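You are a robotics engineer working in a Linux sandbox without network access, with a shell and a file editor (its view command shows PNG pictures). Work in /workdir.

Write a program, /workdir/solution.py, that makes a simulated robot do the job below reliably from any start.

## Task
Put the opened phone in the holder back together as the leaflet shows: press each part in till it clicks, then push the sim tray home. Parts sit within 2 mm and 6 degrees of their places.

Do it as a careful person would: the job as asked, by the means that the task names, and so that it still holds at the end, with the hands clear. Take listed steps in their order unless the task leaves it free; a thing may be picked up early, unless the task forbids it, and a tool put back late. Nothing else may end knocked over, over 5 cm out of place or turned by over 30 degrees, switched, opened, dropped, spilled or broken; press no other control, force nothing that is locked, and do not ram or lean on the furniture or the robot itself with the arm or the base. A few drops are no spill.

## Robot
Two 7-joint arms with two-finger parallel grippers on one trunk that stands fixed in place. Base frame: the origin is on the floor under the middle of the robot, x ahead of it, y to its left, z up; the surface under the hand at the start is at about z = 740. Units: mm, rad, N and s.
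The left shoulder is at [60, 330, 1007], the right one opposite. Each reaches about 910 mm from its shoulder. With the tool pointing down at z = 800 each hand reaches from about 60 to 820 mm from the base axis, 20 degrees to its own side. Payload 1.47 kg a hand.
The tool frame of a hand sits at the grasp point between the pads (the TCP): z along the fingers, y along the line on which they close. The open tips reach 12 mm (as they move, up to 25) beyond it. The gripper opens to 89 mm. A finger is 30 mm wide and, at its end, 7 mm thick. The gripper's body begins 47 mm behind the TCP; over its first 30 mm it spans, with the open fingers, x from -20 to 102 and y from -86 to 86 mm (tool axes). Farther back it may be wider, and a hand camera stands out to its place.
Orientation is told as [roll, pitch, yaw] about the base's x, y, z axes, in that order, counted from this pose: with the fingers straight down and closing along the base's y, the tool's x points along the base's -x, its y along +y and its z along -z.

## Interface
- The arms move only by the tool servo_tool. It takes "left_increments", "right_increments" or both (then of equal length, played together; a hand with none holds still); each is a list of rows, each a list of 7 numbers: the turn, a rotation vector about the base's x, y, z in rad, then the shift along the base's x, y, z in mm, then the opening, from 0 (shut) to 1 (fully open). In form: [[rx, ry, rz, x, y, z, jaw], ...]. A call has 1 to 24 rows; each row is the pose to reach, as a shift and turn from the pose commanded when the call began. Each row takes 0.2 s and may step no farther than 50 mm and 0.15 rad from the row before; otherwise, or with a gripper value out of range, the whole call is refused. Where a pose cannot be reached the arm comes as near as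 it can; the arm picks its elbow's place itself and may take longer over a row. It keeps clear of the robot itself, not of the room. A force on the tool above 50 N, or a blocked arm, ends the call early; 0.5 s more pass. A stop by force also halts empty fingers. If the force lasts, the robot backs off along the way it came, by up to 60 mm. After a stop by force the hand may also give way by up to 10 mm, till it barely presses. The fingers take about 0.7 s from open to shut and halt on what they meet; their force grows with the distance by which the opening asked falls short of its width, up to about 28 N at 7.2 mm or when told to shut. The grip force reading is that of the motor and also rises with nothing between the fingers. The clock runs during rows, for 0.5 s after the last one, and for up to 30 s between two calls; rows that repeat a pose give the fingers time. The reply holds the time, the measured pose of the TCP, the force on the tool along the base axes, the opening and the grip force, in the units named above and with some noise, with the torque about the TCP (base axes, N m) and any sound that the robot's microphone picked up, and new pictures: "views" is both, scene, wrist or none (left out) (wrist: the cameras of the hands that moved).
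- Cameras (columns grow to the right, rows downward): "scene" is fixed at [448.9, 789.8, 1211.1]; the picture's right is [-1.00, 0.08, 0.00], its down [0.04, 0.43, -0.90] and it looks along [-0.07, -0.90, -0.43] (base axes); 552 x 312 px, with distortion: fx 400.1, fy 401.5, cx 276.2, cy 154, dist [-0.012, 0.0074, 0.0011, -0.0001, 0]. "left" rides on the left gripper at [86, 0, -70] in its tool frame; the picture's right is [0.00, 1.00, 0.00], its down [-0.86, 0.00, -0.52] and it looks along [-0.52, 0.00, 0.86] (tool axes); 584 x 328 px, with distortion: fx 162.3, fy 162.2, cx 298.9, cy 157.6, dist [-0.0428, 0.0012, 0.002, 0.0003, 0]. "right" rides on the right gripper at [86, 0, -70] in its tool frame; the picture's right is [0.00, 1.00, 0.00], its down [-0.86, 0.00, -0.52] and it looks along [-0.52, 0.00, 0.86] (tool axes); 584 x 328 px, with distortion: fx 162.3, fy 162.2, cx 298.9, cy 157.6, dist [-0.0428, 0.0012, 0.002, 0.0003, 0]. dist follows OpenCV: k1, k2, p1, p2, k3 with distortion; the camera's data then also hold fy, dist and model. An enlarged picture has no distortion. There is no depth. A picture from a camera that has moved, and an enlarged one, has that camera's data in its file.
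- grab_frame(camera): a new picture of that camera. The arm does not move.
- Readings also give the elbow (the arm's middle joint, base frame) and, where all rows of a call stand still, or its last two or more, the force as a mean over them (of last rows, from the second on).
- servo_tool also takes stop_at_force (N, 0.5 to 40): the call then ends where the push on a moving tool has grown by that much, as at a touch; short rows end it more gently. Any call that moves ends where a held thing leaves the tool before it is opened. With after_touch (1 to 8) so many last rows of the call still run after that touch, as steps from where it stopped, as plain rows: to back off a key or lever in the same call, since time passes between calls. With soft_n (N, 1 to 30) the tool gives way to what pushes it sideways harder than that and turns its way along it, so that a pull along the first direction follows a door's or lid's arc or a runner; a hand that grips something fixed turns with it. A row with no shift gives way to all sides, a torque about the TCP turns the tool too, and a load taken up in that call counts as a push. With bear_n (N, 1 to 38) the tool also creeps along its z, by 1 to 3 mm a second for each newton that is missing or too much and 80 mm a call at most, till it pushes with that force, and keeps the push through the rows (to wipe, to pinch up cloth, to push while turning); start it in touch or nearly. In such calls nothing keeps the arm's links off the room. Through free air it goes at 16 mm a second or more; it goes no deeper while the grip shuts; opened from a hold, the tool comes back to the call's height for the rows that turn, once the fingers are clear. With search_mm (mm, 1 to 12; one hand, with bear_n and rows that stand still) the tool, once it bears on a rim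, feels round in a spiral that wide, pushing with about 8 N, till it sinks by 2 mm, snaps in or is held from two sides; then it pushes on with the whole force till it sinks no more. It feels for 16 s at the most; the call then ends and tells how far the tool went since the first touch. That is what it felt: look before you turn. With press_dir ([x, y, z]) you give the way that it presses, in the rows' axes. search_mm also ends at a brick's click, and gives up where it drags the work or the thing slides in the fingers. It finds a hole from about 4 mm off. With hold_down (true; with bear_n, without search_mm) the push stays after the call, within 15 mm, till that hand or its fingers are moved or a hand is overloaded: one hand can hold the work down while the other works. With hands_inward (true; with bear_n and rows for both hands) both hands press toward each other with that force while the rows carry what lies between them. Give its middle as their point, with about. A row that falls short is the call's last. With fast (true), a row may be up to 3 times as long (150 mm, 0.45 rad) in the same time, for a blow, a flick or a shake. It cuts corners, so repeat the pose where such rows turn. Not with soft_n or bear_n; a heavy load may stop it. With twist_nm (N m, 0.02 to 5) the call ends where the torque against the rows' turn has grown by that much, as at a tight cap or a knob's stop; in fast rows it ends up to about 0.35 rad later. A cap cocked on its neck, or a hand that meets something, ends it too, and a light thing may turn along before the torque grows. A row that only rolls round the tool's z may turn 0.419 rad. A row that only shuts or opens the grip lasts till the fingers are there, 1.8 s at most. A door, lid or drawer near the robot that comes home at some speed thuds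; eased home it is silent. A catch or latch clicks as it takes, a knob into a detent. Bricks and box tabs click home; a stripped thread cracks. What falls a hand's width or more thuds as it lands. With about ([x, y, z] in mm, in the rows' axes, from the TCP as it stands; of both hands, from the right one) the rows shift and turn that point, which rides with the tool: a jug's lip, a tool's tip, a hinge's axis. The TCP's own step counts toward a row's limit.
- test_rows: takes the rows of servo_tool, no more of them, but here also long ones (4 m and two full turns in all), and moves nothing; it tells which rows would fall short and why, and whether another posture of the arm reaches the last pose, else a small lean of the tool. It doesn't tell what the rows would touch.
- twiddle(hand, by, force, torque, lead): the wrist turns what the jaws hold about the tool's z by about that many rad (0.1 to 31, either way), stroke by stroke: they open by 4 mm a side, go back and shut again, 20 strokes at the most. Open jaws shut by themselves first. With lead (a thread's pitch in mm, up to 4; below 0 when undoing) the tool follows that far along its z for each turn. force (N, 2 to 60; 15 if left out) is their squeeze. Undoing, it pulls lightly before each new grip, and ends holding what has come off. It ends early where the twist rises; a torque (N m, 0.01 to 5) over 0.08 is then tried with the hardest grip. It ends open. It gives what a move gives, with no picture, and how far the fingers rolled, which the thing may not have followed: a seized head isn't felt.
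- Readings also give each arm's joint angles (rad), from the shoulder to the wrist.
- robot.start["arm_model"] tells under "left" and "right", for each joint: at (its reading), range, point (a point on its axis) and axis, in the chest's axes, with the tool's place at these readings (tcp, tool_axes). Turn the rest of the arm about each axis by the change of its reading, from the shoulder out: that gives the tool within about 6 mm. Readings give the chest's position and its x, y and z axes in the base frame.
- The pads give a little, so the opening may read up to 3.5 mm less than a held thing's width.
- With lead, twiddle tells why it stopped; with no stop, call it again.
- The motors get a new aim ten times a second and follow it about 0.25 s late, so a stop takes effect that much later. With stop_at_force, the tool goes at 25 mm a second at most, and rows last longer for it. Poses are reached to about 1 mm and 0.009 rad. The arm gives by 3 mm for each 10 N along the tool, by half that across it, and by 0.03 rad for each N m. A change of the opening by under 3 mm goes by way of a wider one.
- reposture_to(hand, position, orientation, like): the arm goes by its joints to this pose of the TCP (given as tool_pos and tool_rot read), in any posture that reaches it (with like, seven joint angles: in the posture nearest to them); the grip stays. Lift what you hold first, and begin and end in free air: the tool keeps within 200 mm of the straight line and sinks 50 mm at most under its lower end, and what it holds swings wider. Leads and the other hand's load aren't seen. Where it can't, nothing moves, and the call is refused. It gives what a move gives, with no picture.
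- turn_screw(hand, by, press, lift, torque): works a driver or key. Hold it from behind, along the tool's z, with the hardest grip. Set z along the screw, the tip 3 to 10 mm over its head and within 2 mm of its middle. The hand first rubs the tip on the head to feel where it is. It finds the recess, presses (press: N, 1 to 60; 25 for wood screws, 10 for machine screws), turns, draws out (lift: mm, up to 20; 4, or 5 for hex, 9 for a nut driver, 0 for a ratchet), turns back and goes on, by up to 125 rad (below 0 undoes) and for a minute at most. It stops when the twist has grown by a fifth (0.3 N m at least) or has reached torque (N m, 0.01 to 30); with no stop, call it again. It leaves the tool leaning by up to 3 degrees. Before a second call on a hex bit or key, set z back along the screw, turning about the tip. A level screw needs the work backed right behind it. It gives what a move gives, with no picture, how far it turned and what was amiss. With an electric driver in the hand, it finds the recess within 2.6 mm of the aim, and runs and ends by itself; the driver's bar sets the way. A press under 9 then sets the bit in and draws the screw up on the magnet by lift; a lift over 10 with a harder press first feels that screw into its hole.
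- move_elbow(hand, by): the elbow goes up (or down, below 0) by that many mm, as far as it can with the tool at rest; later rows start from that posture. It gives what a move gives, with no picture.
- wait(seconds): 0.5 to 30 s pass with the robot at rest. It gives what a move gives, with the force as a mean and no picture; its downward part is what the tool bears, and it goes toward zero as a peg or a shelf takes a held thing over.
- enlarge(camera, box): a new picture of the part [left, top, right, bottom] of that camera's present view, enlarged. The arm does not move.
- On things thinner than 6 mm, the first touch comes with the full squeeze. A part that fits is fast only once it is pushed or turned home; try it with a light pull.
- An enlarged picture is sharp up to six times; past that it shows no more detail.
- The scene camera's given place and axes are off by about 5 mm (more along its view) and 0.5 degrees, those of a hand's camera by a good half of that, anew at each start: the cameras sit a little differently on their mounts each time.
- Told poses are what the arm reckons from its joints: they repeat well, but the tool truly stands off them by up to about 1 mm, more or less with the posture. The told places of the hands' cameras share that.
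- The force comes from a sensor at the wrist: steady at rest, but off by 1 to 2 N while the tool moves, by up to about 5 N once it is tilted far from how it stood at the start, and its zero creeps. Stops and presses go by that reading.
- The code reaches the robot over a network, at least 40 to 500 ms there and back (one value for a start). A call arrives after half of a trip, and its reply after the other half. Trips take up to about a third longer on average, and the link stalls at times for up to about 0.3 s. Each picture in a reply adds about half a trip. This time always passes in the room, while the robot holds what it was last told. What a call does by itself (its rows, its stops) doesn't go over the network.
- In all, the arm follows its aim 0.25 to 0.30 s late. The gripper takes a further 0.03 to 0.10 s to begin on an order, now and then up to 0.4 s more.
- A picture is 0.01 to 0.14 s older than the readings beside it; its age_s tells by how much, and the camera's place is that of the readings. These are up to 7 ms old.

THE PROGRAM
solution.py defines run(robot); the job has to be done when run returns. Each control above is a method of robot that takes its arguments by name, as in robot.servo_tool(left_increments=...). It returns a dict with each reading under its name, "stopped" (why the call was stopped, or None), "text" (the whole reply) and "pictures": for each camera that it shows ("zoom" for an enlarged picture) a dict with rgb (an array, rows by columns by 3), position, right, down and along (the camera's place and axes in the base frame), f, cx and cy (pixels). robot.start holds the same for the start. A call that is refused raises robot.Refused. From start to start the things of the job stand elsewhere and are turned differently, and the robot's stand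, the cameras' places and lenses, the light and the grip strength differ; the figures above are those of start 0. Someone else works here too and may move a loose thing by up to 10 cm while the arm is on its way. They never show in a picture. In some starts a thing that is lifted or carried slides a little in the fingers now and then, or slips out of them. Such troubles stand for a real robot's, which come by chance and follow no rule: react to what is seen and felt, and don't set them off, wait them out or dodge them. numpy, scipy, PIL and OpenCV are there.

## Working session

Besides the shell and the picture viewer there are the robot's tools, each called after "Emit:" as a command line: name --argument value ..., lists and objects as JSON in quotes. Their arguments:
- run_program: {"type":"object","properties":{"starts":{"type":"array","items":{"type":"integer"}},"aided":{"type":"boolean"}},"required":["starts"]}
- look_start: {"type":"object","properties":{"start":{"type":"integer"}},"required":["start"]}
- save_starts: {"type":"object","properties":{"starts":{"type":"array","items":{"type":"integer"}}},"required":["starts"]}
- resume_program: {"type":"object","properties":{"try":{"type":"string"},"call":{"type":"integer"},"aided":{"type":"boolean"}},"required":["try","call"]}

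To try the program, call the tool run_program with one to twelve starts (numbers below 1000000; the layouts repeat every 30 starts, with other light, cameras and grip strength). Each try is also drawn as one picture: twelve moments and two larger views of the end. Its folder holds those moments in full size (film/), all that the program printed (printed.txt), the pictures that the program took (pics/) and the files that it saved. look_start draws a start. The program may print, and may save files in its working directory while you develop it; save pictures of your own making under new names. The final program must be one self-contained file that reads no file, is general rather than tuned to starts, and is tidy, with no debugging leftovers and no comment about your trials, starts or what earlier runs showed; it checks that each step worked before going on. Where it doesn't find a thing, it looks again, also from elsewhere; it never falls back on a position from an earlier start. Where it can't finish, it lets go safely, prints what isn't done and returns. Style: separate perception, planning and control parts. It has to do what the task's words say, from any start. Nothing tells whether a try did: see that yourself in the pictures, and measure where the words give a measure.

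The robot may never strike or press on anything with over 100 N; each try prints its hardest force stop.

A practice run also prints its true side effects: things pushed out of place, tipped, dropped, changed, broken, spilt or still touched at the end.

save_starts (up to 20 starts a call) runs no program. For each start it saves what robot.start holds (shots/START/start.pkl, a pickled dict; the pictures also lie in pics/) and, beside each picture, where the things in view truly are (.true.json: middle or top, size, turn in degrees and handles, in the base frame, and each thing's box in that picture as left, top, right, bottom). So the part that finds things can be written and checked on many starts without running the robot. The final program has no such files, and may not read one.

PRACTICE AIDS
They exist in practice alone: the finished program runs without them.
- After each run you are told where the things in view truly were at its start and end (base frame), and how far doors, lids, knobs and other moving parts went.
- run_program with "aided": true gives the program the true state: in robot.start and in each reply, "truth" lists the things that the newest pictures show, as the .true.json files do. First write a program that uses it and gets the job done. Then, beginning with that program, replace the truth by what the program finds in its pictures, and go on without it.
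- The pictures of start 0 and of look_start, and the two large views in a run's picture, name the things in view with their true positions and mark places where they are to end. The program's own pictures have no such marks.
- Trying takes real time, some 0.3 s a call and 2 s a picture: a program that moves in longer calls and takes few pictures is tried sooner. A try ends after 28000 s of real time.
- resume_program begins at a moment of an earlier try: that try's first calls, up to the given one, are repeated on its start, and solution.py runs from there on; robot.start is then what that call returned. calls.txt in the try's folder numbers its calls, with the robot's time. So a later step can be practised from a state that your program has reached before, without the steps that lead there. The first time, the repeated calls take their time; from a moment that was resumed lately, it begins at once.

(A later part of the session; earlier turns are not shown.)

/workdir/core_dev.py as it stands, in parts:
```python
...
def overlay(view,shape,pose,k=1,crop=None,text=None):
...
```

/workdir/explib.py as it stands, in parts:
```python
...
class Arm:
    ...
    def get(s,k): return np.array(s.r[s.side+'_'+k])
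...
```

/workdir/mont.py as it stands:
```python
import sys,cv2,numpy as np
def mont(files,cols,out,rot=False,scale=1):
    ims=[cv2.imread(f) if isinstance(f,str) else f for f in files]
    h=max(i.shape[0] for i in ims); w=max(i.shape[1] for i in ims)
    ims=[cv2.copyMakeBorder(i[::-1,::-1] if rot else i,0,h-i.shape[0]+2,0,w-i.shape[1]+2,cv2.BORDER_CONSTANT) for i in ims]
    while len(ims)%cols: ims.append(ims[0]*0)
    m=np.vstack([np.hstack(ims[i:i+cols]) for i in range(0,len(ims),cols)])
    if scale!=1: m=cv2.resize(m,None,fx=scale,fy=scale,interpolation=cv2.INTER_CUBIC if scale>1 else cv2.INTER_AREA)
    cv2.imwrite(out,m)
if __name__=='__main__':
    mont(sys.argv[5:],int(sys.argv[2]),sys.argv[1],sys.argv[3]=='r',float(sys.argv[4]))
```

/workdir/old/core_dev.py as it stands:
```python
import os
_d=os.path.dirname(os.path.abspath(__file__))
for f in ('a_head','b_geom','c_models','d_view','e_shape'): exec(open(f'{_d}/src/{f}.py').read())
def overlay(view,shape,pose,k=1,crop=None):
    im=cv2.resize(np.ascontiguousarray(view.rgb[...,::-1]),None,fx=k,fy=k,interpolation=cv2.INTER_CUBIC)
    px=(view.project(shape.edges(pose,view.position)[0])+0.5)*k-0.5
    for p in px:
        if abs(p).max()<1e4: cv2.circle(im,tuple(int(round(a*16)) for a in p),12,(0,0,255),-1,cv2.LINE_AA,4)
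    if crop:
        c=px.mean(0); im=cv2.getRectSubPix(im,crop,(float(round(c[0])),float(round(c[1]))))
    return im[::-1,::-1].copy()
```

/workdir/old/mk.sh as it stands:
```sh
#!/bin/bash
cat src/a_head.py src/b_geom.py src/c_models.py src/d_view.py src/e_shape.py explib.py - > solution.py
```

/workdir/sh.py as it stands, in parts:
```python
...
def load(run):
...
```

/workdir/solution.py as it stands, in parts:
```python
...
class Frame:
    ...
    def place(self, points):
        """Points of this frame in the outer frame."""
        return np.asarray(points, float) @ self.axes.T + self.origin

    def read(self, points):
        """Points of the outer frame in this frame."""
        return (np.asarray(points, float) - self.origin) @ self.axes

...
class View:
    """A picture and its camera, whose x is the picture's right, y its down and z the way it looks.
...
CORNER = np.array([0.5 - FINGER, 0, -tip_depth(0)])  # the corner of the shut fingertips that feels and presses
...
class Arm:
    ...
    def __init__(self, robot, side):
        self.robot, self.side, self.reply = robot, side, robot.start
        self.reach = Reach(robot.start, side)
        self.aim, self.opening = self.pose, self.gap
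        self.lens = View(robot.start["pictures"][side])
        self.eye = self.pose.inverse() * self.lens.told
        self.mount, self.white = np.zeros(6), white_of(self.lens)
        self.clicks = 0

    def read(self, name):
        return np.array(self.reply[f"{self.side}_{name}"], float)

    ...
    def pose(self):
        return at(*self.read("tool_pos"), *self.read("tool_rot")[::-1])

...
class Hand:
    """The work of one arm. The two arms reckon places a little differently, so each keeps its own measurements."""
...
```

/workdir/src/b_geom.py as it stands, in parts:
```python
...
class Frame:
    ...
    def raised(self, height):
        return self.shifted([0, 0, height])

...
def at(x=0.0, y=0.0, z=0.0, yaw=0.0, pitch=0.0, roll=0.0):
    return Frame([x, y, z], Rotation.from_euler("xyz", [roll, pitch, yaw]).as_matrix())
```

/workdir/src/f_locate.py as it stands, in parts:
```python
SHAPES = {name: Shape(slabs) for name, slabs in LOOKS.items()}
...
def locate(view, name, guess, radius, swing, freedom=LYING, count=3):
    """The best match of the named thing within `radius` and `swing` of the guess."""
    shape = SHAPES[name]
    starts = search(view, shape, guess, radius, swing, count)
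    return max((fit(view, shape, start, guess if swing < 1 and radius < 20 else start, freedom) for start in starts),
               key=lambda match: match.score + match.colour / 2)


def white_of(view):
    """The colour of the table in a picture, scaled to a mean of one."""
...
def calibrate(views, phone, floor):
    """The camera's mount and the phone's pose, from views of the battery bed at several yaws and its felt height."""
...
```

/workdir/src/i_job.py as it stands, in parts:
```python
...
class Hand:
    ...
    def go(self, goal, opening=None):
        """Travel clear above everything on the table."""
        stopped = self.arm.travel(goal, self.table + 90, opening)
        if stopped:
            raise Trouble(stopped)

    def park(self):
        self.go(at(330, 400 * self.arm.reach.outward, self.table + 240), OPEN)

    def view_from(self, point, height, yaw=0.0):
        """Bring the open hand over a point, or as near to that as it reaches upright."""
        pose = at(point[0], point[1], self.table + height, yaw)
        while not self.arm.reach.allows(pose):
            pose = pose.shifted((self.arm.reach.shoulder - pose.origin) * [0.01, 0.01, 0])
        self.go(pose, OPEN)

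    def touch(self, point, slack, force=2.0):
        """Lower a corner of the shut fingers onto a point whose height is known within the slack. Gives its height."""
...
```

```bash
cd /workdir && cat src/i_job.py; cat mk.sh devlib.py sh.py core_dev.py
```

```text
# ---------------------------------------------------------------------------------------------------------------------
# The job
# ---------------------------------------------------------------------------------------------------------------------

PRESS_LEAN = 0.35


def note(*words):
    pass


def convincing(match):
    return match.score > 0.6 and match.colour > 0.45


class Hand:
    """The work of one arm. The two arms reckon places a little differently, so each keeps its own measurements."""

    def __init__(self, robot, side):
        self.arm = Arm(robot, side)
        self.phone = self.mat = None

    @property
    def table(self):
        return TABLE if self.phone is None else self.phone.origin[2] - PHONE_FLOOR

    def go(self, goal, opening=None):
        """Travel clear above everything on the table."""
        stopped = self.arm.travel(goal, self.table + 90, opening)
        if stopped:
            raise Trouble(stopped)

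    def park(self):
        self.go(at(330, 400 * self.arm.reach.outward, self.table + 240), OPEN)

    def view_from(self, point, height, yaw=0.0):
        """Bring the open hand over a point, or as near to that as it reaches upright."""
        pose = at(point[0], point[1], self.table + height, yaw)
        while not self.arm.reach.allows(pose):
            pose = pose.shifted((self.arm.reach.shoulder - pose.origin) * [0.01, 0.01, 0])
        self.go(pose, OPEN)

    def touch(self, point, slack, force=2.0):
        """Lower a corner of the shut fingers onto a point whose height is known within the slack. Gives its height."""
        pose = self.arm.reach.lean_to(CORNER, at(*point), PRESS_LEAN)
        self.go(pose.raised(slack + 4), 0)
        self.arm.move(pose.raised(slack), pace=4, stop_at_force=4)
        if not self.arm.feel([0, 0, -2 * slack], force):
            raise Trouble("the fingers felt nothing there")
        return self.arm.pose.place(CORNER)[2]

    # --- finding things

    def survey(self, name, z, near):
        """Find the phone or a mat in wide pictures, from several places if need be."""
        for shift in ((-120, 0), (-200, 90), (-200, -90), (0, 0)):
            self.view_from(np.add(near[:2], shift), 230)
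            match = locate(self.arm.look_around(), name, at(*near[:2], z), 260, np.pi, count=5)
            note("survey", name, match)
            if match.score > 0.55 and match.colour > 0.55:
                return match.pose
        raise Trouble(f"the {name} is not to be seen")

    def measure_phone(self):
        """Find the phone, and from it how the camera sits on the hand."""
        arm = self.arm
        rough = self.survey("phone", TABLE + PHONE_FLOOR, (560, 0))
        views = []
        for back, height, yaw in ((95, 130, 0), (13, 90, 2.5), (13, 90, 1.0), (13, 90, -0.5)):
            self.view_from(rough.place([-back, 0, 0]), height, yaw * arm.reach.outward)
            views.append(arm.look(rough * at(-13), 52))
        seen = locate(views[-1], "battery bed", rough, 16, 0.06, (9, 9, 9, 1e-3, 1e-3, 0.1)).pose
        floor = self.touch(seen.place([-30, 0, 0]), 10)
        arm.mount, phone, agreement = calibrate(views, rough, floor)
        note("phone", phone, arm.mount * [1, 1, 1, 1e3, 1e3, 1e3], agreement)
        if agreement < 0.75:
            raise Trouble("the pictures of the phone do not agree")
        self.phone = phone

    def inspect(self, part, guess, radius=10):
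        """Look closely at where a part is thought to lie, and feel its height. Gives its pose, or None."""
        shape = SHAPES[part.name]
        self.go(self.arm.reach.lean_to((0, 0, -55), at(*guess.origin)), OPEN)
        view = self.arm.look(guess, shape.radius + radius)
        match = locate(view, part.name, guess, radius, 0.12 if part.symmetry else 0)
        note("inspect", part.name, match, view, guess)
        if not convincing(match):
            return None
        top = self.touch(match.pose.place(part.crown), 3)
        pose = view.slide(match.pose, top - part.crown[2])
        note("felt", pose.origin[2] - self.table)
        return fit(view, shape, pose, pose, LYING).pose

    def find(self, part):
        pose = self.mat and self.inspect(part, self.mat * part.rest)
        if pose is None:
            last = self.mat or self.phone.shifted([0, 240 * self.arm.reach.outward, 0])
            seen = self.survey(f"{part.side} mat", self.table, last.origin)
            self.mat = seen * at(yaw=wrap(seen.yaw - last.yaw, QUARTER) + last.yaw - seen.yaw)
            pose = self.inspect(part, self.mat * part.rest)
        if pose is None:
            raise Trouble("it is not to be seen")
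        return pose

    def in_hand(self, part, grip, held):
        """See how the part sits between the fingers. `held` is its pose in the hand's frame as last known."""
        if not self.arm.holds(grip.width):
            raise Trouble("it left the fingers")
        guess = self.arm.pose * held
        view = self.arm.look(guess, SHAPES[part.name].radius + 4)
        across = abs(held.axes[1, :2])
        freedom = (*(1.5 - across), 0.7, 0.1, 0.1, 0.02)
        match = locate(view, part.name, guess, 4, 0, freedom)
        note("in hand", part.name, match, view, guess)
        return self.arm.pose.inverse() * match.pose if match.score > 0.5 else held

    # --- moving things

    def pick(self, part, pose, grip):
        """Grip a part and lift it. Gives its pose in the hand's frame."""
        arm = self.arm
        self.go((pose * grip.hand).raised(16), grip.width + 14)
        view = arm.look(pose, SHAPES[part.name].radius + 5)
        match = locate(view, part.name, pose, 4, 0.05 if part.symmetry else 0, (1, 1, 0.1, 1e-3, 1e-3, 0.05))
        note("before grip", part.name, match, view, pose)
        if not convincing(match):
            raise Trouble("it is no longer where it was")
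        hand = match.pose * grip.hand
        if arm.move(hand, pace=3.5, opening=grip.width + 8, stop_at_force=3):
            raise Trouble("the fingers met something on their way down")
        arm.settle(hand, (0.6, 0.6, 0.3))
        arm.set_opening(grip.width - SQUEEZE.get(part.name, 2.5))
        note("grip", arm.pose.origin - hand.origin, arm.gap, arm.read("grip_force"), np.degrees(hand.tilt))
        held = arm.pose.inverse() * match.pose
        held.origin[1] = grip.hand.inverse().origin[1]
        arm.move(hand.raised(4), hand.raised(8), hand.raised(20), pace=12, rest=0)
        if not arm.holds(grip.width):
            raise Trouble("it did not stay in the fingers")
        return held

    def set_down(self, part, grip, held):
        """Lower the part over its place till the fingers or the part touch, and let it go."""
        arm, seat = self.arm, self.phone * part.seat
        self.go((seat * grip.hand).raised(14))
        now = (arm.pose * self.in_hand(part, grip, held)).levelled()
        now = now.shifted([0, 0, 0])
        hand = at(*seat.origin[:2], now.origin[2] - 4, seat.yaw + MISS[2]).shifted([*MISS[:2], 0]) * now.inverse() * arm.pose
        arm.move(hand, pace=4)
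        for _ in range(4):
            touched = arm.feel([0, 0, -13], 1.5)
            miss = (arm.pose.origin - hand.origin)[:2]
            note("down", touched, miss, self.phone.read(arm.pose.origin)[2] - self.phone.read((seat * grip.hand).origin)[2])
            if not arm.holds(grip.width):
                raise Trouble("it left the fingers")
            if np.hypot(*miss) < 0.4:
                break
            arm.move(Frame([*(hand.origin[:2] - miss / 2), arm.pose.origin[2] + 3], hand.axes), pace=4)
        arm.set_opening(grip.width + 4)
        arm.move(arm.aim.raised(4), arm.aim.raised(20), pace=16, rest=0)

    def press(self, part):
        """Press on the part, harder each time, till it clicks."""
        arm, clicks = self.arm, self.arm.clicks
        crown = (self.phone * part.seat).place(part.crown)
        height = self.touch(crown + [0, 0, 1], 4, 3)
        note("press", 3, height - crown[2], arm.clicks - clicks)
        for force in (5, 9, 15, 22):
            if arm.clicks > clicks:
                break
            arm.feel([0, 0, -3 - 0.7 * force], force)
            note("press", force, arm.pose.place(CORNER)[2] - crown[2], arm.clicks - clicks)
        return arm.clicks > clicks

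    def see_in_phone(self, part):
        seat = self.phone * part.seat
        self.go(self.arm.reach.lean_to((0, 0, -50), at(*seat.origin)), OPEN)
        view = self.arm.look(seat, SHAPES[part.name].radius + 6)
        match = locate(view, part.name, seat, 5, 0.15 if part.symmetry else 0, (5, 5, 0.2, 0.01, 0.01, 0.2))
        note("in phone", part.name, match, view, seat)
        return match

    def fit_part(self, part):
        pose = self.find(part)
        grip = plan_grip(self.arm.reach, part, pose, self.phone * part.seat)
        self.set_down(part, grip, self.pick(part, pose, grip))
        clicked = self.press(part)
        self.see_in_phone(part)
        return clicked


SQUEEZE = {"battery": 3.5, "cover": 4, "sim tray": 3}
MISS = np.zeros(3)
#!/bin/bash
cat src/[a-y]_*.py devlib.py - > solution.py
import pickle
np.set_printoptions(precision=2,suppress=True,linewidth=170)
LOG=[]
def note(*w):
    out=[]; view=[x for x in w if isinstance(x,View)]; m=[x for x in w if isinstance(x,Match)]; fr=[x for x in w if isinstance(x,Frame)]
    for x in w:
        if isinstance(x,Match):
            d=fr[0].step_to(x.pose)*[1,1,1,57.3,57.3,57.3] if fr else np.r_[x.pose.origin,np.degrees(x.pose.yaw)]
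            out.append('%s s%.2f c%.2f'%(np.round(d,1),x.score,x.colour))
        elif isinstance(x,Frame):
            if not m: out.append(str(np.r_[x.origin,np.degrees(x.yaw)]))
        elif isinstance(x,View): pass
        elif isinstance(x,(float,np.floating)): out.append('%.2f'%x)
        else: out.append(str(x))
    if view:
        v=view[0]; fz=lambda f:(f.origin,f.axes)
        LOG.append(dict(tag=w[0],name=w[1],img=np.clip(v.image,0,255).astype(np.uint8),camera=fz(v.camera),focal=v.focal,centre=v.centre,dist=v.dist,pose=fz(m[0].pose) if m else None,guess=fz(fr[0]) if fr else None))
        with open('log.pkl','ab') as f: pickle.dump(LOG[-1],f)
        out.append('#%d'%(len(LOG)-1))
    print(*out)
# usage: sh.py run cols scale [filters or #index]
from core_dev import *
def load(run):
    d=sorted(glob.glob(f'runs/{run}*'))[-1] if run!='-' else sorted(glob.glob('runs/*'))[-1]; L=[]
    with open(d+'/log.pkl','rb') as f:
        while 1:
            try: L.append(pickle.load(f))
            except EOFError: break
    for e in L:
        o,a=e['camera']; e['view']=View(dict(rgb=e['img'],position=o,right=a[:,0],down=a[:,1],along=a[:,2],f=e['focal'][0],fy=e['focal'][1],cx=e['centre'][0],cy=e['centre'][1],dist=e['dist']))
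        for k in ('pose','guess'): e[k]=e[k] and Frame(*e[k])
    return L
if __name__=='__main__':
    ims=[]
    for i,e in enumerate(load(sys.argv[1])):
        t=f"{e['tag']} {e['name']}"
        if len(sys.argv)>4 and not any(a in t or a==str(i) for a in sys.argv[4:]): continue
        ims.append(overlay(e['view'],SHAPES.get(e['name']),e['pose'],text=f'{i} {t}'))
    mont(ims,int(sys.argv[2]),'pics/a.png',scale=float(sys.argv[3]))
import os,glob,pickle,sys
_d=os.path.dirname(os.path.abspath(__file__))
for f in sorted(glob.glob(_d+'/src/[a-z]_*.py')): exec(compile(open(f).read(),f,'exec'))
np.set_printoptions(precision=2,suppress=True,linewidth=170)
MOUNT0={'left':np.array([3.051,-0.077,6.457,-2.145e-3,0.687e-3,-1.403e-3]),'right':np.array([1.776,-0.923,1.54,-1.965e-3,-0.168e-3,3.888e-3])}
PHONE0={'left':at(460.21,-49.77,770.24,0.001),'right':at(460.03,-51.04,770.3,0.0)}
def overlay(view,shape,pose,k=1,crop=None,text=None):
    im=cv2.resize(np.clip(view.image[...,::-1],0,255).astype(np.uint8),None,fx=k,fy=k,interpolation=cv2.INTER_CUBIC)
    if pose is not None:
        px=(view.project(pose.place(shape.edges(pose.read(view.camera.origin))))+0.5)*k-0.5
        for p in px:
            if abs(p).max()<1e4: cv2.circle(im,tuple(int(round(a*16)) for a in p),12,(0,0,255),-1,cv2.LINE_AA,4)
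        if crop:
            c=px.mean(0); im=cv2.getRectSubPix(im,crop,(float(round(c[0])),float(round(c[1]))))
    im=im[::-1,::-1].copy()
    if text: cv2.putText(im,text,(4,16),0,0.55,(0,255,255),2)
    return im
from mont import mont
```

```bash
cd /workdir && ls runs; cat runs/016_start12/printed.txt | cut -c1-200; grep -n "" runs/016_start12/calls.txt | sed -n 1,50p | cut -c1-220
```

```text
003_start0
004_start0
005_start0
006_start0
007_start0
008_start0
009_start0
010_start0
011_start0
012_start0
013_start0
014_start0
015_start0
016_start12
survey phone [ 656.4 -104.7  770.2   -1.1] s0.63 c0.90
phone [660.02 -99.86 770.31   0.18] [ 1.38 -0.42  2.12 -3.74  3.64 -9.31] 1.00
survey phone [651.5 -98.4 770.2  -0.2] s0.74 c0.91
phone [658.69 -99.25 769.01   0.22] [-3.89  0.16 -1.74 -7.79  7.6  -1.95] 0.99
===== main board
survey left mat [685.7 147.5 740.1 -21.6] s1.00 c0.74
inspect main board [ 0.5  0.9  0.   0.  -0.  -0.1] s0.88 c0.92 #0
felt 14.00
before grip main board [-0.1 -0.1  0.  -0.  -0.   0. ] s0.99 c0.85 #1
grip [-0.06  0.3   0.05] 46.00 5.6 24.05
in hand main board [-0.1 -0.3  0.3  1.2 -0.2 -0. ] s0.85 c0.76 #2
down True [-0.02  0.39] 7.01
press 3 0.46 1
in phone main board [ 0.1 -0.6  0.1 -0.  -0.2 -0.2] s0.95 c0.88 #3
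CLICK
===== large camera
inspect large camera [ 1.   0.9  0.  -0.  -0.   0.2] s0.93 c1.00 #4
felt 14.19
before grip large camera [-0.9  0.9  0.   0.   0.  -1.7] s0.93 c1.00 #5
grip [ 0.06  0.23 -0.11] 15.20 6.4 21.98
in hand large camera [ 2.  -0.2 -0.4  0.5 -1.1  0. ] s0.91 c1.00 #6
down True [-0.   -0.07] 6.09
press 3 1.04 0
press 5 0.00 1
in phone large camera [-0.  -0.8  0.1 -0.1  0.  -0.1] s0.85 c1.00 #7
CLICK
===== small camera
inspect small camera [ 0.8  1.  -0.  -0.  -0.   0.1] s0.96 c0.92 #8
felt 14.36
before grip small camera [-0.  -0.1  0.  -0.   0.  -0.3] s0.99 c0.91 #9
grip [ 0.2   0.39 -0.09] 12.00 4.5 15.98
TROUBLE stopped in row 7 (left hand): the held thing left the tool; the commanded pose is now the measured one
===== earpiece
inspect earpiece [ 0.8  0.8 -0.   0.  -0.   0.1] s0.96 c0.88 #10
felt 14.17
before grip earpiece [-0.2 -0.1  0.   0.  -0.   0.2] s0.98 c0.87 #11
grip [ 0.11 -0.43  0.13] 16.00 4.4 30.00
in hand earpiece [ 0.6  0.   1.1  3.5 -1.1 -0. ] s0.99 c0.86 #12
down True [ 0.5  -0.01] 3.19
down True [-0.7  -0.21] 3.29
down True [ 0.3  -0.01] 2.99
press 3 0.05 1
in phone earpiece [-0.2 -0.5  0.2 -0.1 -0.5  2.1] s0.77 c0.89 #13
CLICK
===== vibration motor
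inspect vibration motor [ 0.6  1.   0.   0.  -0.   1.2] s0.85 c0.85 #14
felt 14.36
before grip vibration motor [ 0.  -0.2 -0.  -0.   0.   0.1] s0.85 c0.86 #15
grip [-0.13 -0.01 -0.08] 10.00 4.0 0.02
in hand vibration motor [  0.9  -0.7   1.  -13.6  -0.3  -0. ] s0.80 c0.81 #16
down True [-0.09 -0.16] 5.56
press 3 0.12 1
in phone vibration motor [-0.   0.2 -0.  -0.2 -0.3 -7.5] s0.92 c0.87 #17
CLICK
===== charging board
inspect charging board [ 0.3  0.6 -0.  -0.  -0.  -0. ] s0.85 c0.79 #18
felt 13.70
before grip charging board [-0.1  0.6  0.1  0.  -0.   0.3] s0.95 c0.77 #19
grip [ 0.54 -0.29 -0.08] 18.40 3.9 0.02
in hand charging board [ 0.8  0.5  0.9  0.2 -4.9  0.8] s0.74 c0.46 #20
down True [ 0.1  -0.36] 7.20
press 3 -0.51 1
in phone charging board [-0.   0.2  0.1  0.  -0.   1.2] s0.74 c0.71 #21
CLICK
===== loudspeaker
inspect loudspeaker [ 0.8  0.7 -0.   0.  -0.   0.2] s0.99 c1.00 #22
felt 14.19
before grip loudspeaker [-0.4  0.8 -0.   0.   0.  -0. ] s1.00 c1.00 #23
grip [-0.24 -0.05  0.21] 18.00 4.1 0.01
in hand loudspeaker [ 0.1  0.3  0.1 -0.1 -0.6  0.5] s0.95 c1.00 #24
down True [0.35 0.2 ] 4.80
down True [ 0.05 -0.1 ] 4.70
press 3 0.12 1
in phone loudspeaker [-0.3  0.1  0.2 -0.1 -0.2 -0.9] s0.99 c1.00 #25
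CLICK
===== battery
survey right mat [ 686.  -331.   738.8 -175.2] s1.00 c0.80
inspect battery [ 3.9 -0.4 -0.  -0.   0.  -0. ] s0.84 c0.97 #26
felt 17.47
before grip battery [-0.2 -0.  -0.1 -0.   0.  -0. ] s0.99 c0.97 #27
grip [0.47 0.28 0.12] 58.00 8.5 0.04
in hand battery [ 0.1 -0.2 -0.1  0.1 -0.   0. ] s0.86 c0.97 #28
down True [-0.01 -0.3 ] 7.95
press 3 3.10 1
in phone battery [ 3.6 -0.8  0.3  0.1 -0.6  0.1] s0.84 c1.00 #29
CLICK
===== ribbon
inspect ribbon [ 1.1 -0.5 -0.  -0.   0.   0.2] s0.89 c0.99 #30
felt 14.29
before grip ribbon [-0.5 -0.5 -0.   0.   0.  -0.1] s0.69 c0.99 #31
grip [-0.11 -0.15  0.14] 12.00 3.9 7.92
in hand ribbon [ 0.2 -0.2  0.  -3.9 -0.7  0.1] s0.73 c0.96 #32
down True [0.01 0.12] 3.29
press 3 0.39 1
in phone ribbon [-0.3  0.3  0.   0.  -0.4  0.5] s0.83 c0.97 #33
CLICK
===== shield
inspect shield [ 2.5  1.   0.   0.  -0.   0. ] s0.38 c1.00 #34
survey right mat [ 686.2 -331.3  738.8 -175.2] s1.00 c0.92
inspect shield [ 2.3  1.4  0.   0.  -0.   0.1] s0.38 c1.00 #35
TROUBLE it is not to be seen
===== cover
inspect cover [ 2.1 -0.1  0.  -0.  -0.   0.5] s0.52 c0.95 #36
survey right mat [ 686.5 -331.7  738.8 -175.2] s1.00 c0.94
inspect cover [ 1.6  0.5  0.  -0.  -0.   0.4] s0.53 c0.95 #37
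TROUBLE it is not to be seen
1:1 2.9 s servo_tool
2:2 5.6 s servo_tool
3:3 5.8 s grab_frame
4:4 9.1 s servo_tool
5:5 9.4 s enlarge
6:6 12.6 s servo_tool
7:7 15.6 s servo_tool
8:8 15.8 s enlarge
9:9 19.6 s servo_tool
10:10 19.8 s enlarge
11:11 23.7 s servo_tool
12:12 23.9 s enlarge
13:13 27.4 s servo_tool
14:14 28.7 s servo_tool
15:15 32.1 s servo_tool
16:16 34.0 s servo_tool
17:17 37.5 s servo_tool
18:18 40.7 s servo_tool
19:19 44.9 s servo_tool
20:20 45.0 s grab_frame
21:21 48.4 s servo_tool
22:22 48.6 s enlarge
23:23 51.8 s servo_tool
24:24 54.8 s servo_tool
25:25 55.0 s enlarge
26:26 58.8 s servo_tool
27:27 59.0 s enlarge
28:28 63.1 s servo_tool
29:29 63.3 s enlarge
30:30 66.8 s servo_tool
31:31 68.1 s servo_tool
32:32 71.6 s servo_tool
33:33 76.6 s servo_tool
34:34 80.3 s servo_tool
35:35 80.5 s grab_frame
36:36 84.1 s servo_tool
37:37 84.3 s enlarge
38:38 86.6 s servo_tool
39:39 87.9 s servo_tool
40:40 89.7 s servo_tool
41:41 92.3 s servo_tool
42:42 92.5 s enlarge
43:43 94.6 s servo_tool
44:44 96.4 s servo_tool
45:45 97.9 s servo_tool
46:46 101.6 s servo_tool
47:47 101.8 s enlarge
48:48 103.3 s servo_tool
49:49 105.4 s servo_tool
50:50 107.2 s servo_tool
```

View /workdir/start0/pics/000_left.png

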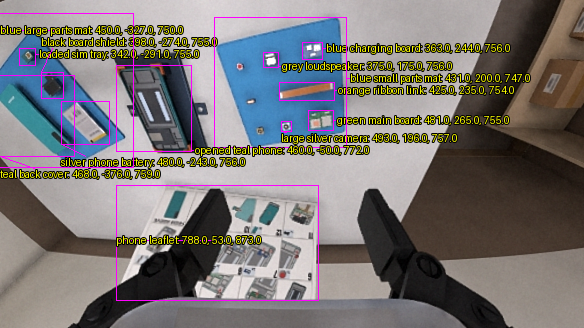

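```bash
cd /workdir && ls runs/016_start12 runs/016_start12/pics | head -70; cat runs/016_start12/pics/029_zoom.json; sed -n 1,40p t2.py
```

```text
runs/016_start12:
cal.pkl
calls.txt
film
film.png
log.pkl
pics
printed.txt
solution.py

runs/016_start12/pics:
000_left.json
000_left.png
000_right.json
000_right.png
000_scene.json
000_scene.png
004_left.json
004_left.png
006_zoom.json
006_zoom.png
010_zoom.json
010_zoom.png
013_zoom.json
013_zoom.png
015_zoom.json
015_zoom.png
026_right.json
026_right.png
029_zoom.json
029_zoom.png
033_zoom.json
033_zoom.png
035_zoom.json
035_zoom.png
038_zoom.json
038_zoom.png
046_left.json
046_left.png
049_zoom.json
049_zoom.png
055_zoom.json
055_zoom.png
062_zoom.json
062_zoom.png
073_zoom.json
073_zoom.png
075_zoom.json
075_zoom.png
081_zoom.json
081_zoom.png
091_zoom.json
091_zoom.png
103_zoom.json
103_zoom.png
105_zoom.json
105_zoom.png
111_zoom.json
111_zoom.png
119_zoom.json
119_zoom.png
125_zoom.json
125_zoom.png
132_zoom.json
132_zoom.png
147_zoom.json
147_zoom.png
149_zoom.json
149_zoom.png
155_zoom.json
{"position": [469.8, -97.8, 940.5], "right": [-0.0015, 1.0, -0.0033], "down": [0.8572, 0.003, 0.5149], "along": [0.515, -0.0021, -0.8572], "f": 961.8, "cx": 292.9, "cy": -55.0, "age_s": 0.02}from core_dev import *
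import json,time
for s in range(30):
    T={}
    for f in glob.glob(f'shots/{s}/pics/*.true.json'):
        for t in json.load(open(f))['things']: T[t['name']]=t
    st=pickle.load(open(f'shots/{s}/start.pkl','rb')); out=[]
    for side in ('left','right'):
        v=View(st['pictures'][side]); v=View(st['pictures'][side],white=white_of(v))
        for n,tn,z in (('phone','opened teal phone',770),(side+' mat',{'left':'blue small parts mat','right':'blue large parts mat'}[side],740)):
            t0=time.time(); m=locate(v,n,at(560,0 if n=='phone' else 250*(1 if side=='left' else -1),z),260,np.pi,count=5)
            if tn in T:
                t=T[tn]; e=np.r_[m.pose.origin[:2]-t['centre'][:2],np.degrees(wrap(m.pose.yaw-np.radians(t['yaw']+90),2*np.pi if n=='phone' else np.pi/2))]
                out.append('%s %4.0f%4.0f%4.0f %.2f %.2f'%(n[0],*e,m.score,m.colour))
    R={k:Reach(st,k) for k in ('left','right')}; ph=at(*T['opened teal phone']['centre'][:2],770.2); L=[]
    for p in PARTS:
        m=T.get('blue small parts mat' if p.side=='left' else 'blue large parts mat')
        if not m: continue
        try:
            g=plan_grip(R[p.side],p,at(*m['centre'][:2],740,np.radians(m['yaw']+90))*p.rest,(ph*p.seat*at(0,-14*(p.name=='sim tray'))).raised(5))
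            if g.hand.tilt>0.01: L.append('%s:%d/%d'%(p.name[:2],round(np.degrees(g.hand.tilt)),round(np.degrees(g.hand.yaw))))
        except Trouble: L.append(p.name+' NONE')
    print(s,' | '.join(out),' '.join(L))
print(time.time()-t0)
```

```bash
cd /workdir && ./mk.sh <<'E'
def run(robot):
    s=robot.start
    print(s['text'][:900])
    h=Hand(robot,'right'); a=h.arm
    print('corner',a.pose.place(CORNER),np.degrees(a.pose.tilt))
E
python3 - <<'E'
import re
s=open('/workdir/solution.py').read()
s=s.replace('self.lens = View(robot.start["pictures"][side])','self.lens = View((robot.start if side in robot.start.get("pictures",{}) else robot.grab_frame(camera=side))["pictures"][side])')
open('/workdir/solution.py','w').write(s)
E
python3 -c "
import pickle;s=pickle.load(open('/workdir/shots/12/start.pkl','rb'));print(s.keys())"
```

```text
dict_keys(['stopped', 'text', 'clock', 'left_tool_pos', 'left_tool_rot', 'left_wrist_force', 'left_moment', 'left_finger_gap', 'left_grip_force', 'left_joint angles', 'left_elbow', 'right_tool_pos', 'right_tool_rot', 'right_wrist_force', 'right_moment', 'right_finger_gap', 'right_grip_force', 'right_joint angles', 'right_elbow', 'chest position', 'chest axes', 'pictures', 'arm_model'])
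```

```bash
cd /workdir && cat > t3.py <<'E'
from core_dev import *
import json
def pic(run,name):
    d=json.load(open(f'runs/{run}/pics/{name}.json')); d['rgb']=cv2.imread(f'runs/{run}/pics/{name}.png')[...,::-1].copy()
    for k in ('position','right','down','along'): d[k]=np.array(d[k])
    return d
if __name__=='__main__':
    run='016_start12'
    for side,names,rough,floor in (('left',['006','010','013','015'],at(656.4,-104.7,770.2,np.radians(-1.1)),770.31),('right',['029','033','035','038'],at(651.5,-98.4,770.2,np.radians(-.2)),769.01)):
        w=white_of(View(pic(run,'000_'+side)))
        V=[View(pic(run,n+'_zoom'),white=w) for n in names]
        ims=[]
        for v in V:
            m=locate(v,"battery bed",rough,16,0.06,(9,9,9,.02,.02,.1)); print(side,v.told.origin,m.pose.origin,np.degrees(m.pose.yaw).round(2),round(m.score,2),round(m.colour,2))
        mount,ph,ag=calibrate(V,rough,floor); print(mount*[1,1,1,1e3,1e3,1e3],ph.origin,ag)
        for n in names:
            v=View(pic(run,n+'_zoom'),mount,w); ims.append(overlay(v,SHAPES['phone'],ph,text=n))
        mont(ims,2,f'pics/cal_{side}.png',scale=1.3)
E
python3 t3.py
```

```text
left [ 475.1 -103.1  939.8] [ 658.58 -102.82  771.68] -0.38 1.0 1.0
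left [ 695.1 -143.6  899.8] [662.11 -99.28 772.07] -0.39 1.0 1.0
left [ 579.9 -164.5  900.4] [ 660.95 -102.32  771.8 ] -0.37 1.0 1.0
left [551.2 -49.9 900.1] [ 657.98 -101.3   771.96] -0.38 1.0 1.0
[ 1.38 -0.42  2.12 -3.76  3.63 -9.33] [660.02 -99.86 770.31] 0.9988344988344988
right [469.8 -97.8 940.5] [657.9  -97.41 766.36] -0.06 1.0 1.0
right [706.6 -47.1 900. ] [ 660.41 -101.52  766.46] -0.14 1.0 1.0
right [591.9 -25.5 900.4] [660.46 -97.73 766.25] -0.08 1.0 1.0
right [ 562.1 -138.9  900.3] [657.36 -97.11 767.16] -0.15 1.0 1.0
[-3.89  0.16 -1.74 -7.8   7.6  -1.94] [658.69 -99.26 769.01] 0.9918414918414918
```

View /workdir/pics/cal_right.png

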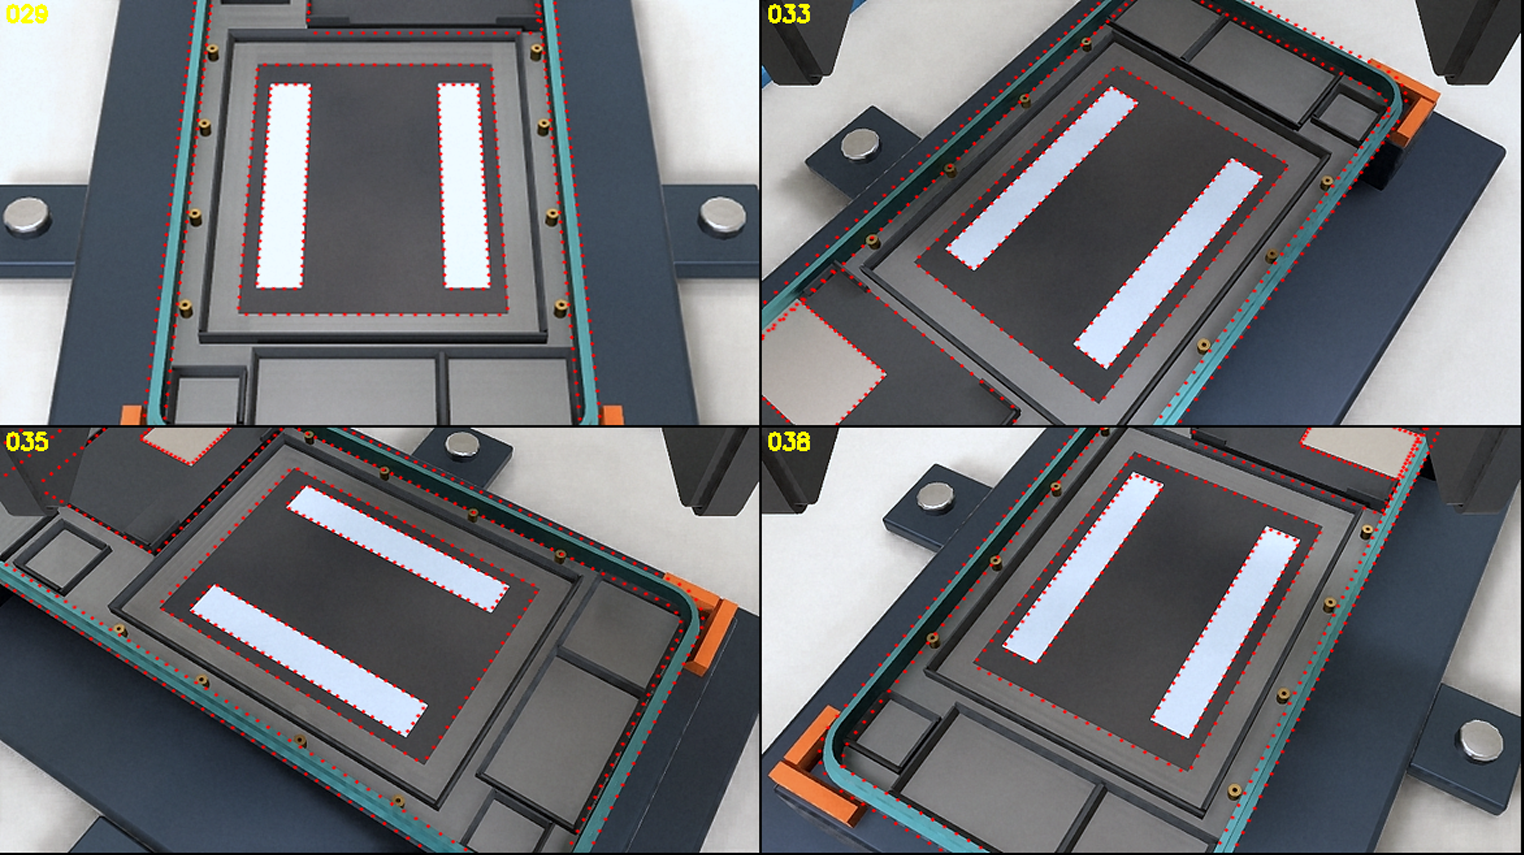

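```bash
cd /workdir && cat >> devlib.py <<'E'
class Resumed:
    """dev only: gives a resumed robot the start's arm model and pictures"""
    def __init__(s,robot,n):
        s.r=robot; s.start=pickle.load(open(f'/workdir/shots/{n}/start.pkl','rb'))
    def __getattr__(s,k): return getattr(s.r,k)
def resumed_hand(robot,n,side,mount=None,phone=None):
    h=Hand(Resumed(robot,n),side); a=h.arm; a.reply=robot.start; a.aim=a.pose; a.opening=a.gap
    if mount is not None: a.mount=np.array(mount,float)
    h.phone=phone
    return h
E
./mk.sh <<'E'
def run(robot):
    h=resumed_hand(robot,12,'right',phone=at(658.69,-99.25,769.01,0.004)); a=h.arm
    def st(t): print(t,a.pose.place(CORNER),'tilt %.1f'%np.degrees(a.pose.tilt),'gap',a.gap,a.read('wrist_force'),a.read('joint angles'),a.read('elbow'))
    st('resumed')
    P=h.phone.place([-30,0,0])
    for i in range(2):
        h.touch(P,5); st('touch')
    h.park(); st('park')
    h.touch(P,5); st('touch')
    h.view_from((560,-330),230); h.touch(P,5); st('touch')
    for by in (80,-160):
        h.go(a.pose.raised(40)); a.reply=robot.move_elbow(hand='right',by=by); a.aim=a.pose; st('elbow')
        h.touch(P,5); st('touch')
    h.park()
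E
```

```text
(no output)
```

Emit:
resume_program --try "runs/016_start12" --call 32 --aided true

```text
start 12: the program ran to its end; ended at 130 s after 25 calls; force stops 0; side effects: none; picture: runs/017_start12/film.png
truly, at the start (base frame, mm): loaded sim tray middle [592.0, -266.0, 755.0], turned -85.0 degrees; green main board middle [762.0, 177.0, 755.0], turned -112.0 degrees; large silver camera middle [737.0, 112.0, 757.0], turned -112.0 degrees; small gold camera middle [716.0, 61.0, 756.0], turned -112.0 degrees; blue charging board middle [651.0, 222.0, 756.0], turned -112.0 degrees; grey loudspeaker middle [625.0, 156.0, 756.0], turned -112.0 degrees; silver phone battery middle [738.0, -258.0, 756.0], turned -85.0 degrees; orange ribbon link middle [699.0, 181.0, 754.0], turned -22.0 degrees; black board shield middle [651.0, -265.0, 755.0], turned -85.0 degrees; teal back cover middle [690.0, -382.0, 759.0], turned -85.0 degrees; opened teal phone middle [660.0, -100.0, 772.0], turned -90.0 degrees; blue small parts mat middle [686.0, 148.0, 747.0], turned -112.0 degrees; blue large parts mat middle [686.0, -330.0, 750.0], turned -85.0 degrees
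truly, at the end (base frame, mm): loaded sim tray middle [592.0, -266.0, 755.0], turned -85.0 degrees; green main board middle [762.0, 177.0, 755.0], turned -112.0 degrees; large silver camera middle [737.0, 112.0, 757.0], turned -112.0 degrees; small gold camera middle [716.0, 61.0, 756.0], turned -112.0 degrees; blue charging board middle [651.0, 222.0, 756.0], turned -112.0 degrees; grey loudspeaker middle [625.0, 156.0, 756.0], turned -112.0 degrees; silver phone battery middle [738.0, -258.0, 756.0], turned -85.0 degrees; orange ribbon link middle [699.0, 181.0, 754.0], turned -22.0 degrees; black board shield middle [651.0, -265.0, 755.0], turned -85.0 degrees; teal back cover middle [690.0, -382.0, 759.0], turned -85.0 degrees; blue large parts mat middle [686.0, -330.0, 750.0], turned -85.0 degrees
resumed [626.88 -97.22 769.11] tilt 20.0 gap 0.0 [ 0.5 -0.4  0.3] [ 0.23  0.56  0.18  1.9  -0.58  0.42 -2.27] [ 252.1 -275.  1228.1]
touch [629.28 -99.09 769.21] tilt 20.0 gap 0.0 [-0.3 -0.5  0.1] [ 0.21  0.56  0.19  1.9  -0.58  0.41 -2.28] [ 253.9 -278.  1227. ]
touch [628.59 -99.26 769.09] tilt 20.2 gap 0.0 [ 0.  -0.5  0.2] [ 0.21  0.56  0.19  1.91 -0.59  0.41 -2.28] [ 253.  -278.9 1227.1]
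park [ 315.42 -400.53  954.13] tilt 0.3 gap 88.8 [ 0.   0.  -0.1] [ 0.33 -0.79 -0.47  2.59 -0.34  1.29 -3.06] [ -97.1 -408.9 1246.9]
touch [628.78 -99.09 768.91] tilt 20.0 gap 0.0 [ 0.2 -0.3  0.5] [ 0.68  0.57 -0.29  1.93  0.01  0.34 -2.69] [ 225.7 -215.9 1225.9]
touch [ 628.54 -100.15  769.3 ] tilt 20.1 gap 0.0 [ 0.2 -0.4  0.2] [-0.07  0.62  0.5   1.87 -0.87  0.52 -2.1 ] [ 270. -319. 1218.]
elbow [628.18 -99.95 809.31] tilt 20.0 gap 0.0 [-0.1 -0.4  0. ] [ 0.    0.52  0.43  1.89 -0.68  0.54 -2.24] [ 246.1 -307.  1238.2]
touch [628.78 -99.25 769.21] tilt 20.0 gap 0.0 [ 0.1 -0.5  0.4] [ 0.04  0.59  0.38  1.88 -0.76  0.47 -2.17] [ 262.9 -301.  1222. ]
elbow [ 629.61 -100.09  809.8 ] tilt 20.1 gap 0.0 [ 0.2 -0.4 -0.1] [-0.63  1.32  1.53  1.81 -1.67  1.34 -1.92] [ 319.9 -456.  1075.8]
touch [627.88 -98.61 770.41] tilt 20.0 gap 0.0 [-0.2 -0.6  0.6] [-0.62  1.36  1.46  1.82 -1.73  1.29 -1.9 ] [ 324.  -455.1 1060.9]
```

```bash
cd /workdir && for f in runs/016_start12/pics/*.json; do echo $(basename $f) $(python3 -c "import json;d=json.load(open('$f'));print(d['position'],d['along'])"); done | tail -22; grep -n "enlarge\|grab" runs/016_start12/calls.txt | tail -20
```

```text
179_zoom.json [619.3, 140.9, 862.5] [0.1895, 0.4822, -0.8554]
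184_zoom.json [595.2, -182.4, 877.1] [-0.0025, 0.5205, -0.8539]
194_zoom.json [508.2, -95.5, 889.8] [0.5181, 0.0016, -0.8553]
197_zoom.json [537.2, 155.5, 878.9] [0.5181, 0.0015, -0.8553]
202_zoom.json [593.8, 75.1, 865.7] [0.1889, 0.4849, -0.8539]
210_zoom.json [594.8, -209.6, 880.4] [0.0004, 0.5161, -0.8566]
222_zoom.json [507.8, -123.2, 889.5] [0.5194, -0.0025, -0.8545]
226_right.json [451.6, -340.1, 1038.8] [0.5221, 0.0063, -0.8528]
229_zoom.json [652.0, -258.8, 878.0] [0.5193, 0.0034, -0.8546]
234_zoom.json [652.3, -264.7, 864.1] [0.5118, 0.0383, -0.8582]
239_zoom.json [558.8, -99.4, 875.1] [0.5161, 0.0016, -0.8565]
249_zoom.json [558.8, -99.0, 889.1] [0.5177, -0.0036, -0.8556]
253_zoom.json [611.6, 179.5, 878.0] [0.5228, 0.0005, -0.8524]
258_zoom.json [666.7, 99.5, 850.7] [0.2346, 0.5863, -0.7754]
263_zoom.json [559.4, -97.2, 869.1] [0.6319, 0.003, -0.7751]
273_zoom.json [548.4, -95.6, 885.1] [0.6009, -0.0043, -0.7993]
277_zoom.json [562.7, -266.0, 877.7] [0.522, -0.0028, -0.853]
280_right.json [478.1, -330.3, 1038.4] [0.5209, -0.004, -0.8536]
282_zoom.json [562.6, -266.1, 878.0] [0.5222, -0.0027, -0.8529]
285_zoom.json [603.4, -383.4, 881.1] [0.5219, -0.0034, -0.853]
287_right.json [479.0, -331.5, 1039.0] [0.5211, -0.0041, -0.8535]
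289_zoom.json [603.5, -384.1, 881.0] [0.5219, -0.0034, -0.853]
161:161 297.0 s enlarge
163:163 300.5 s enlarge
168:168 310.3 s enlarge
175:175 322.2 s enlarge
186:186 343.1 s enlarge
190:190 352.7 s grab_frame
192:192 356.5 s enlarge
197:197 364.2 s enlarge
202:202 372.7 s enlarge
211:211 386.5 s enlarge
214:214 396.3 s enlarge
219:219 405.9 s enlarge
224:224 415.1 s enlarge
233:233 430.1 s enlarge
237:237 440.7 s enlarge
239:239 443.6 s grab_frame
241:241 446.7 s enlarge
244:244 451.0 s enlarge
246:246 454.1 s grab_frame
248:248 457.4 s enlarge
```

```bash
cd /workdir && ./mk.sh <<'E'
def run(robot):
    h=resumed_hand(robot,12,'right',phone=at(658.69,-99.25,769.01,0.004)); a=h.arm
    def st(t): print(t,a.pose.place(CORNER),'tilt %.1f'%np.degrees(a.pose.tilt),'gap',a.gap,a.read('wrist_force'),a.read('joint angles'),a.read('elbow'))
    st('resumed'); print(robot.start['text'][:300])
    P=h.phone.place([-30,0,5])
    for i in range(2):
        h.touch(P,5); st('touch')
    h.park(); st('park')
    h.touch(P,5); st('touch')
    h.park()
E
```

```text
(no output)
```

Emit:
resume_program --try "runs/016_start12" --call 209 --aided true

```text
start 12: the program ran to its end; ended at 410 s after 11 calls; force stops 0; side effects: none; picture: runs/018_start12/film.png
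truly, at the start (base frame, mm): loaded sim tray middle [592.0, -266.0, 755.0], turned -85.0 degrees; green main board middle [762.0, 177.0, 755.0], turned -112.0 degrees; large silver camera middle [737.0, 112.0, 757.0], turned -112.0 degrees; small gold camera middle [716.0, 61.0, 756.0], turned -112.0 degrees; blue charging board middle [651.0, 222.0, 756.0], turned -112.0 degrees; grey loudspeaker middle [625.0, 156.0, 756.0], turned -112.0 degrees; silver phone battery middle [738.0, -258.0, 756.0], turned -85.0 degrees; orange ribbon link middle [699.0, 181.0, 754.0], turned -22.0 degrees; black board shield middle [651.0, -265.0, 755.0], turned -85.0 degrees; teal back cover middle [690.0, -382.0, 759.0], turned -85.0 degrees; opened teal phone middle [660.0, -100.0, 772.0], turned -90.0 degrees; blue small parts mat middle [686.0, 148.0, 747.0], turned -112.0 degrees; blue large parts mat middle [686.0, -330.0, 750.0], turned -85.0 degrees
truly, at the end (base frame, mm): loaded sim tray middle [592.0, -266.0, 755.0], turned -85.0 degrees; green main board middle [708.0, -110.0, 773.0], turned -90.0 degrees; large silver camera middle [726.0, -74.0, 773.0], turned -90.0 degrees; small gold camera middle [707.0, -74.0, 774.0], turned -91.0 degrees; blue charging board middle [650.0, 232.0, 756.0], turned -104.0 degrees; grey loudspeaker middle [625.0, 169.0, 756.0], turned -114.0 degrees; silver phone battery middle [648.0, -100.0, 772.0], turned -90.0 degrees; orange ribbon link middle [700.0, 189.0, 754.0], turned -24.0 degrees; black board shield middle [651.0, -265.0, 755.0], turned -85.0 degrees; teal back cover middle [690.0, -382.0, 759.0], turned -85.0 degrees; blue large parts mat middle [686.0, -330.0, 750.0], turned -85.0 degrees
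resumed [645.74 -98.81 776.4 ] tilt 20.1 gap 0.0 [ 0.5 -0.5  1. ] [ 2.82 -0.8  -2.29  1.77 -1.15  0.73 -2.01] [ 295.1 -366.  1186.1]
clock: 382.5
left_tool_pos: [329.7, 383.9, 979.8]
left_tool_rot: [0.011, -0.016, 0.028]
left_wrist_force: [0.1, 0.1, 0.3]
left_moment: [0.0, 0.01, 0.01]
left_finger_gap: 88.8
left_grip_force: 0.2
left_joint angles: [0.304, -0.789, -0.396, 2.608, -0.3, 1.281, -3.012]
left_elbow: [-100.0, 400.9, 1248.
touch [629.18 -99.81 776.21] tilt 20.0 gap 0.0 [ 0.2 -0.7  0.6] [ 2.79 -0.78 -2.26  1.84 -1.17  0.72 -1.97] [ 288.9 -372.  1193. ]
touch [628.58 -99.06 776.21] tilt 20.0 gap 0.0 [ 0.2 -0.8  0.4] [ 2.78 -0.78 -2.25  1.84 -1.18  0.73 -1.96] [ 289.1 -373.9 1192. ]
park [ 315.55 -400.42  954.53] tilt 0.2 gap 88.8 [ 0.1 -0.1  0.2] [ 0.88 -1.1  -0.8   2.54 -0.69  1.56 -2.68] [ -67.  -543.  1171.9]
touch [629.34 -99.2  776.2 ] tilt 20.1 gap 0.0 [ 0.1 -0.8  1. ] [ 2.8  -0.76 -2.28  1.84 -1.15  0.71 -1.97] [ 288.2 -368.  1195.1]
```

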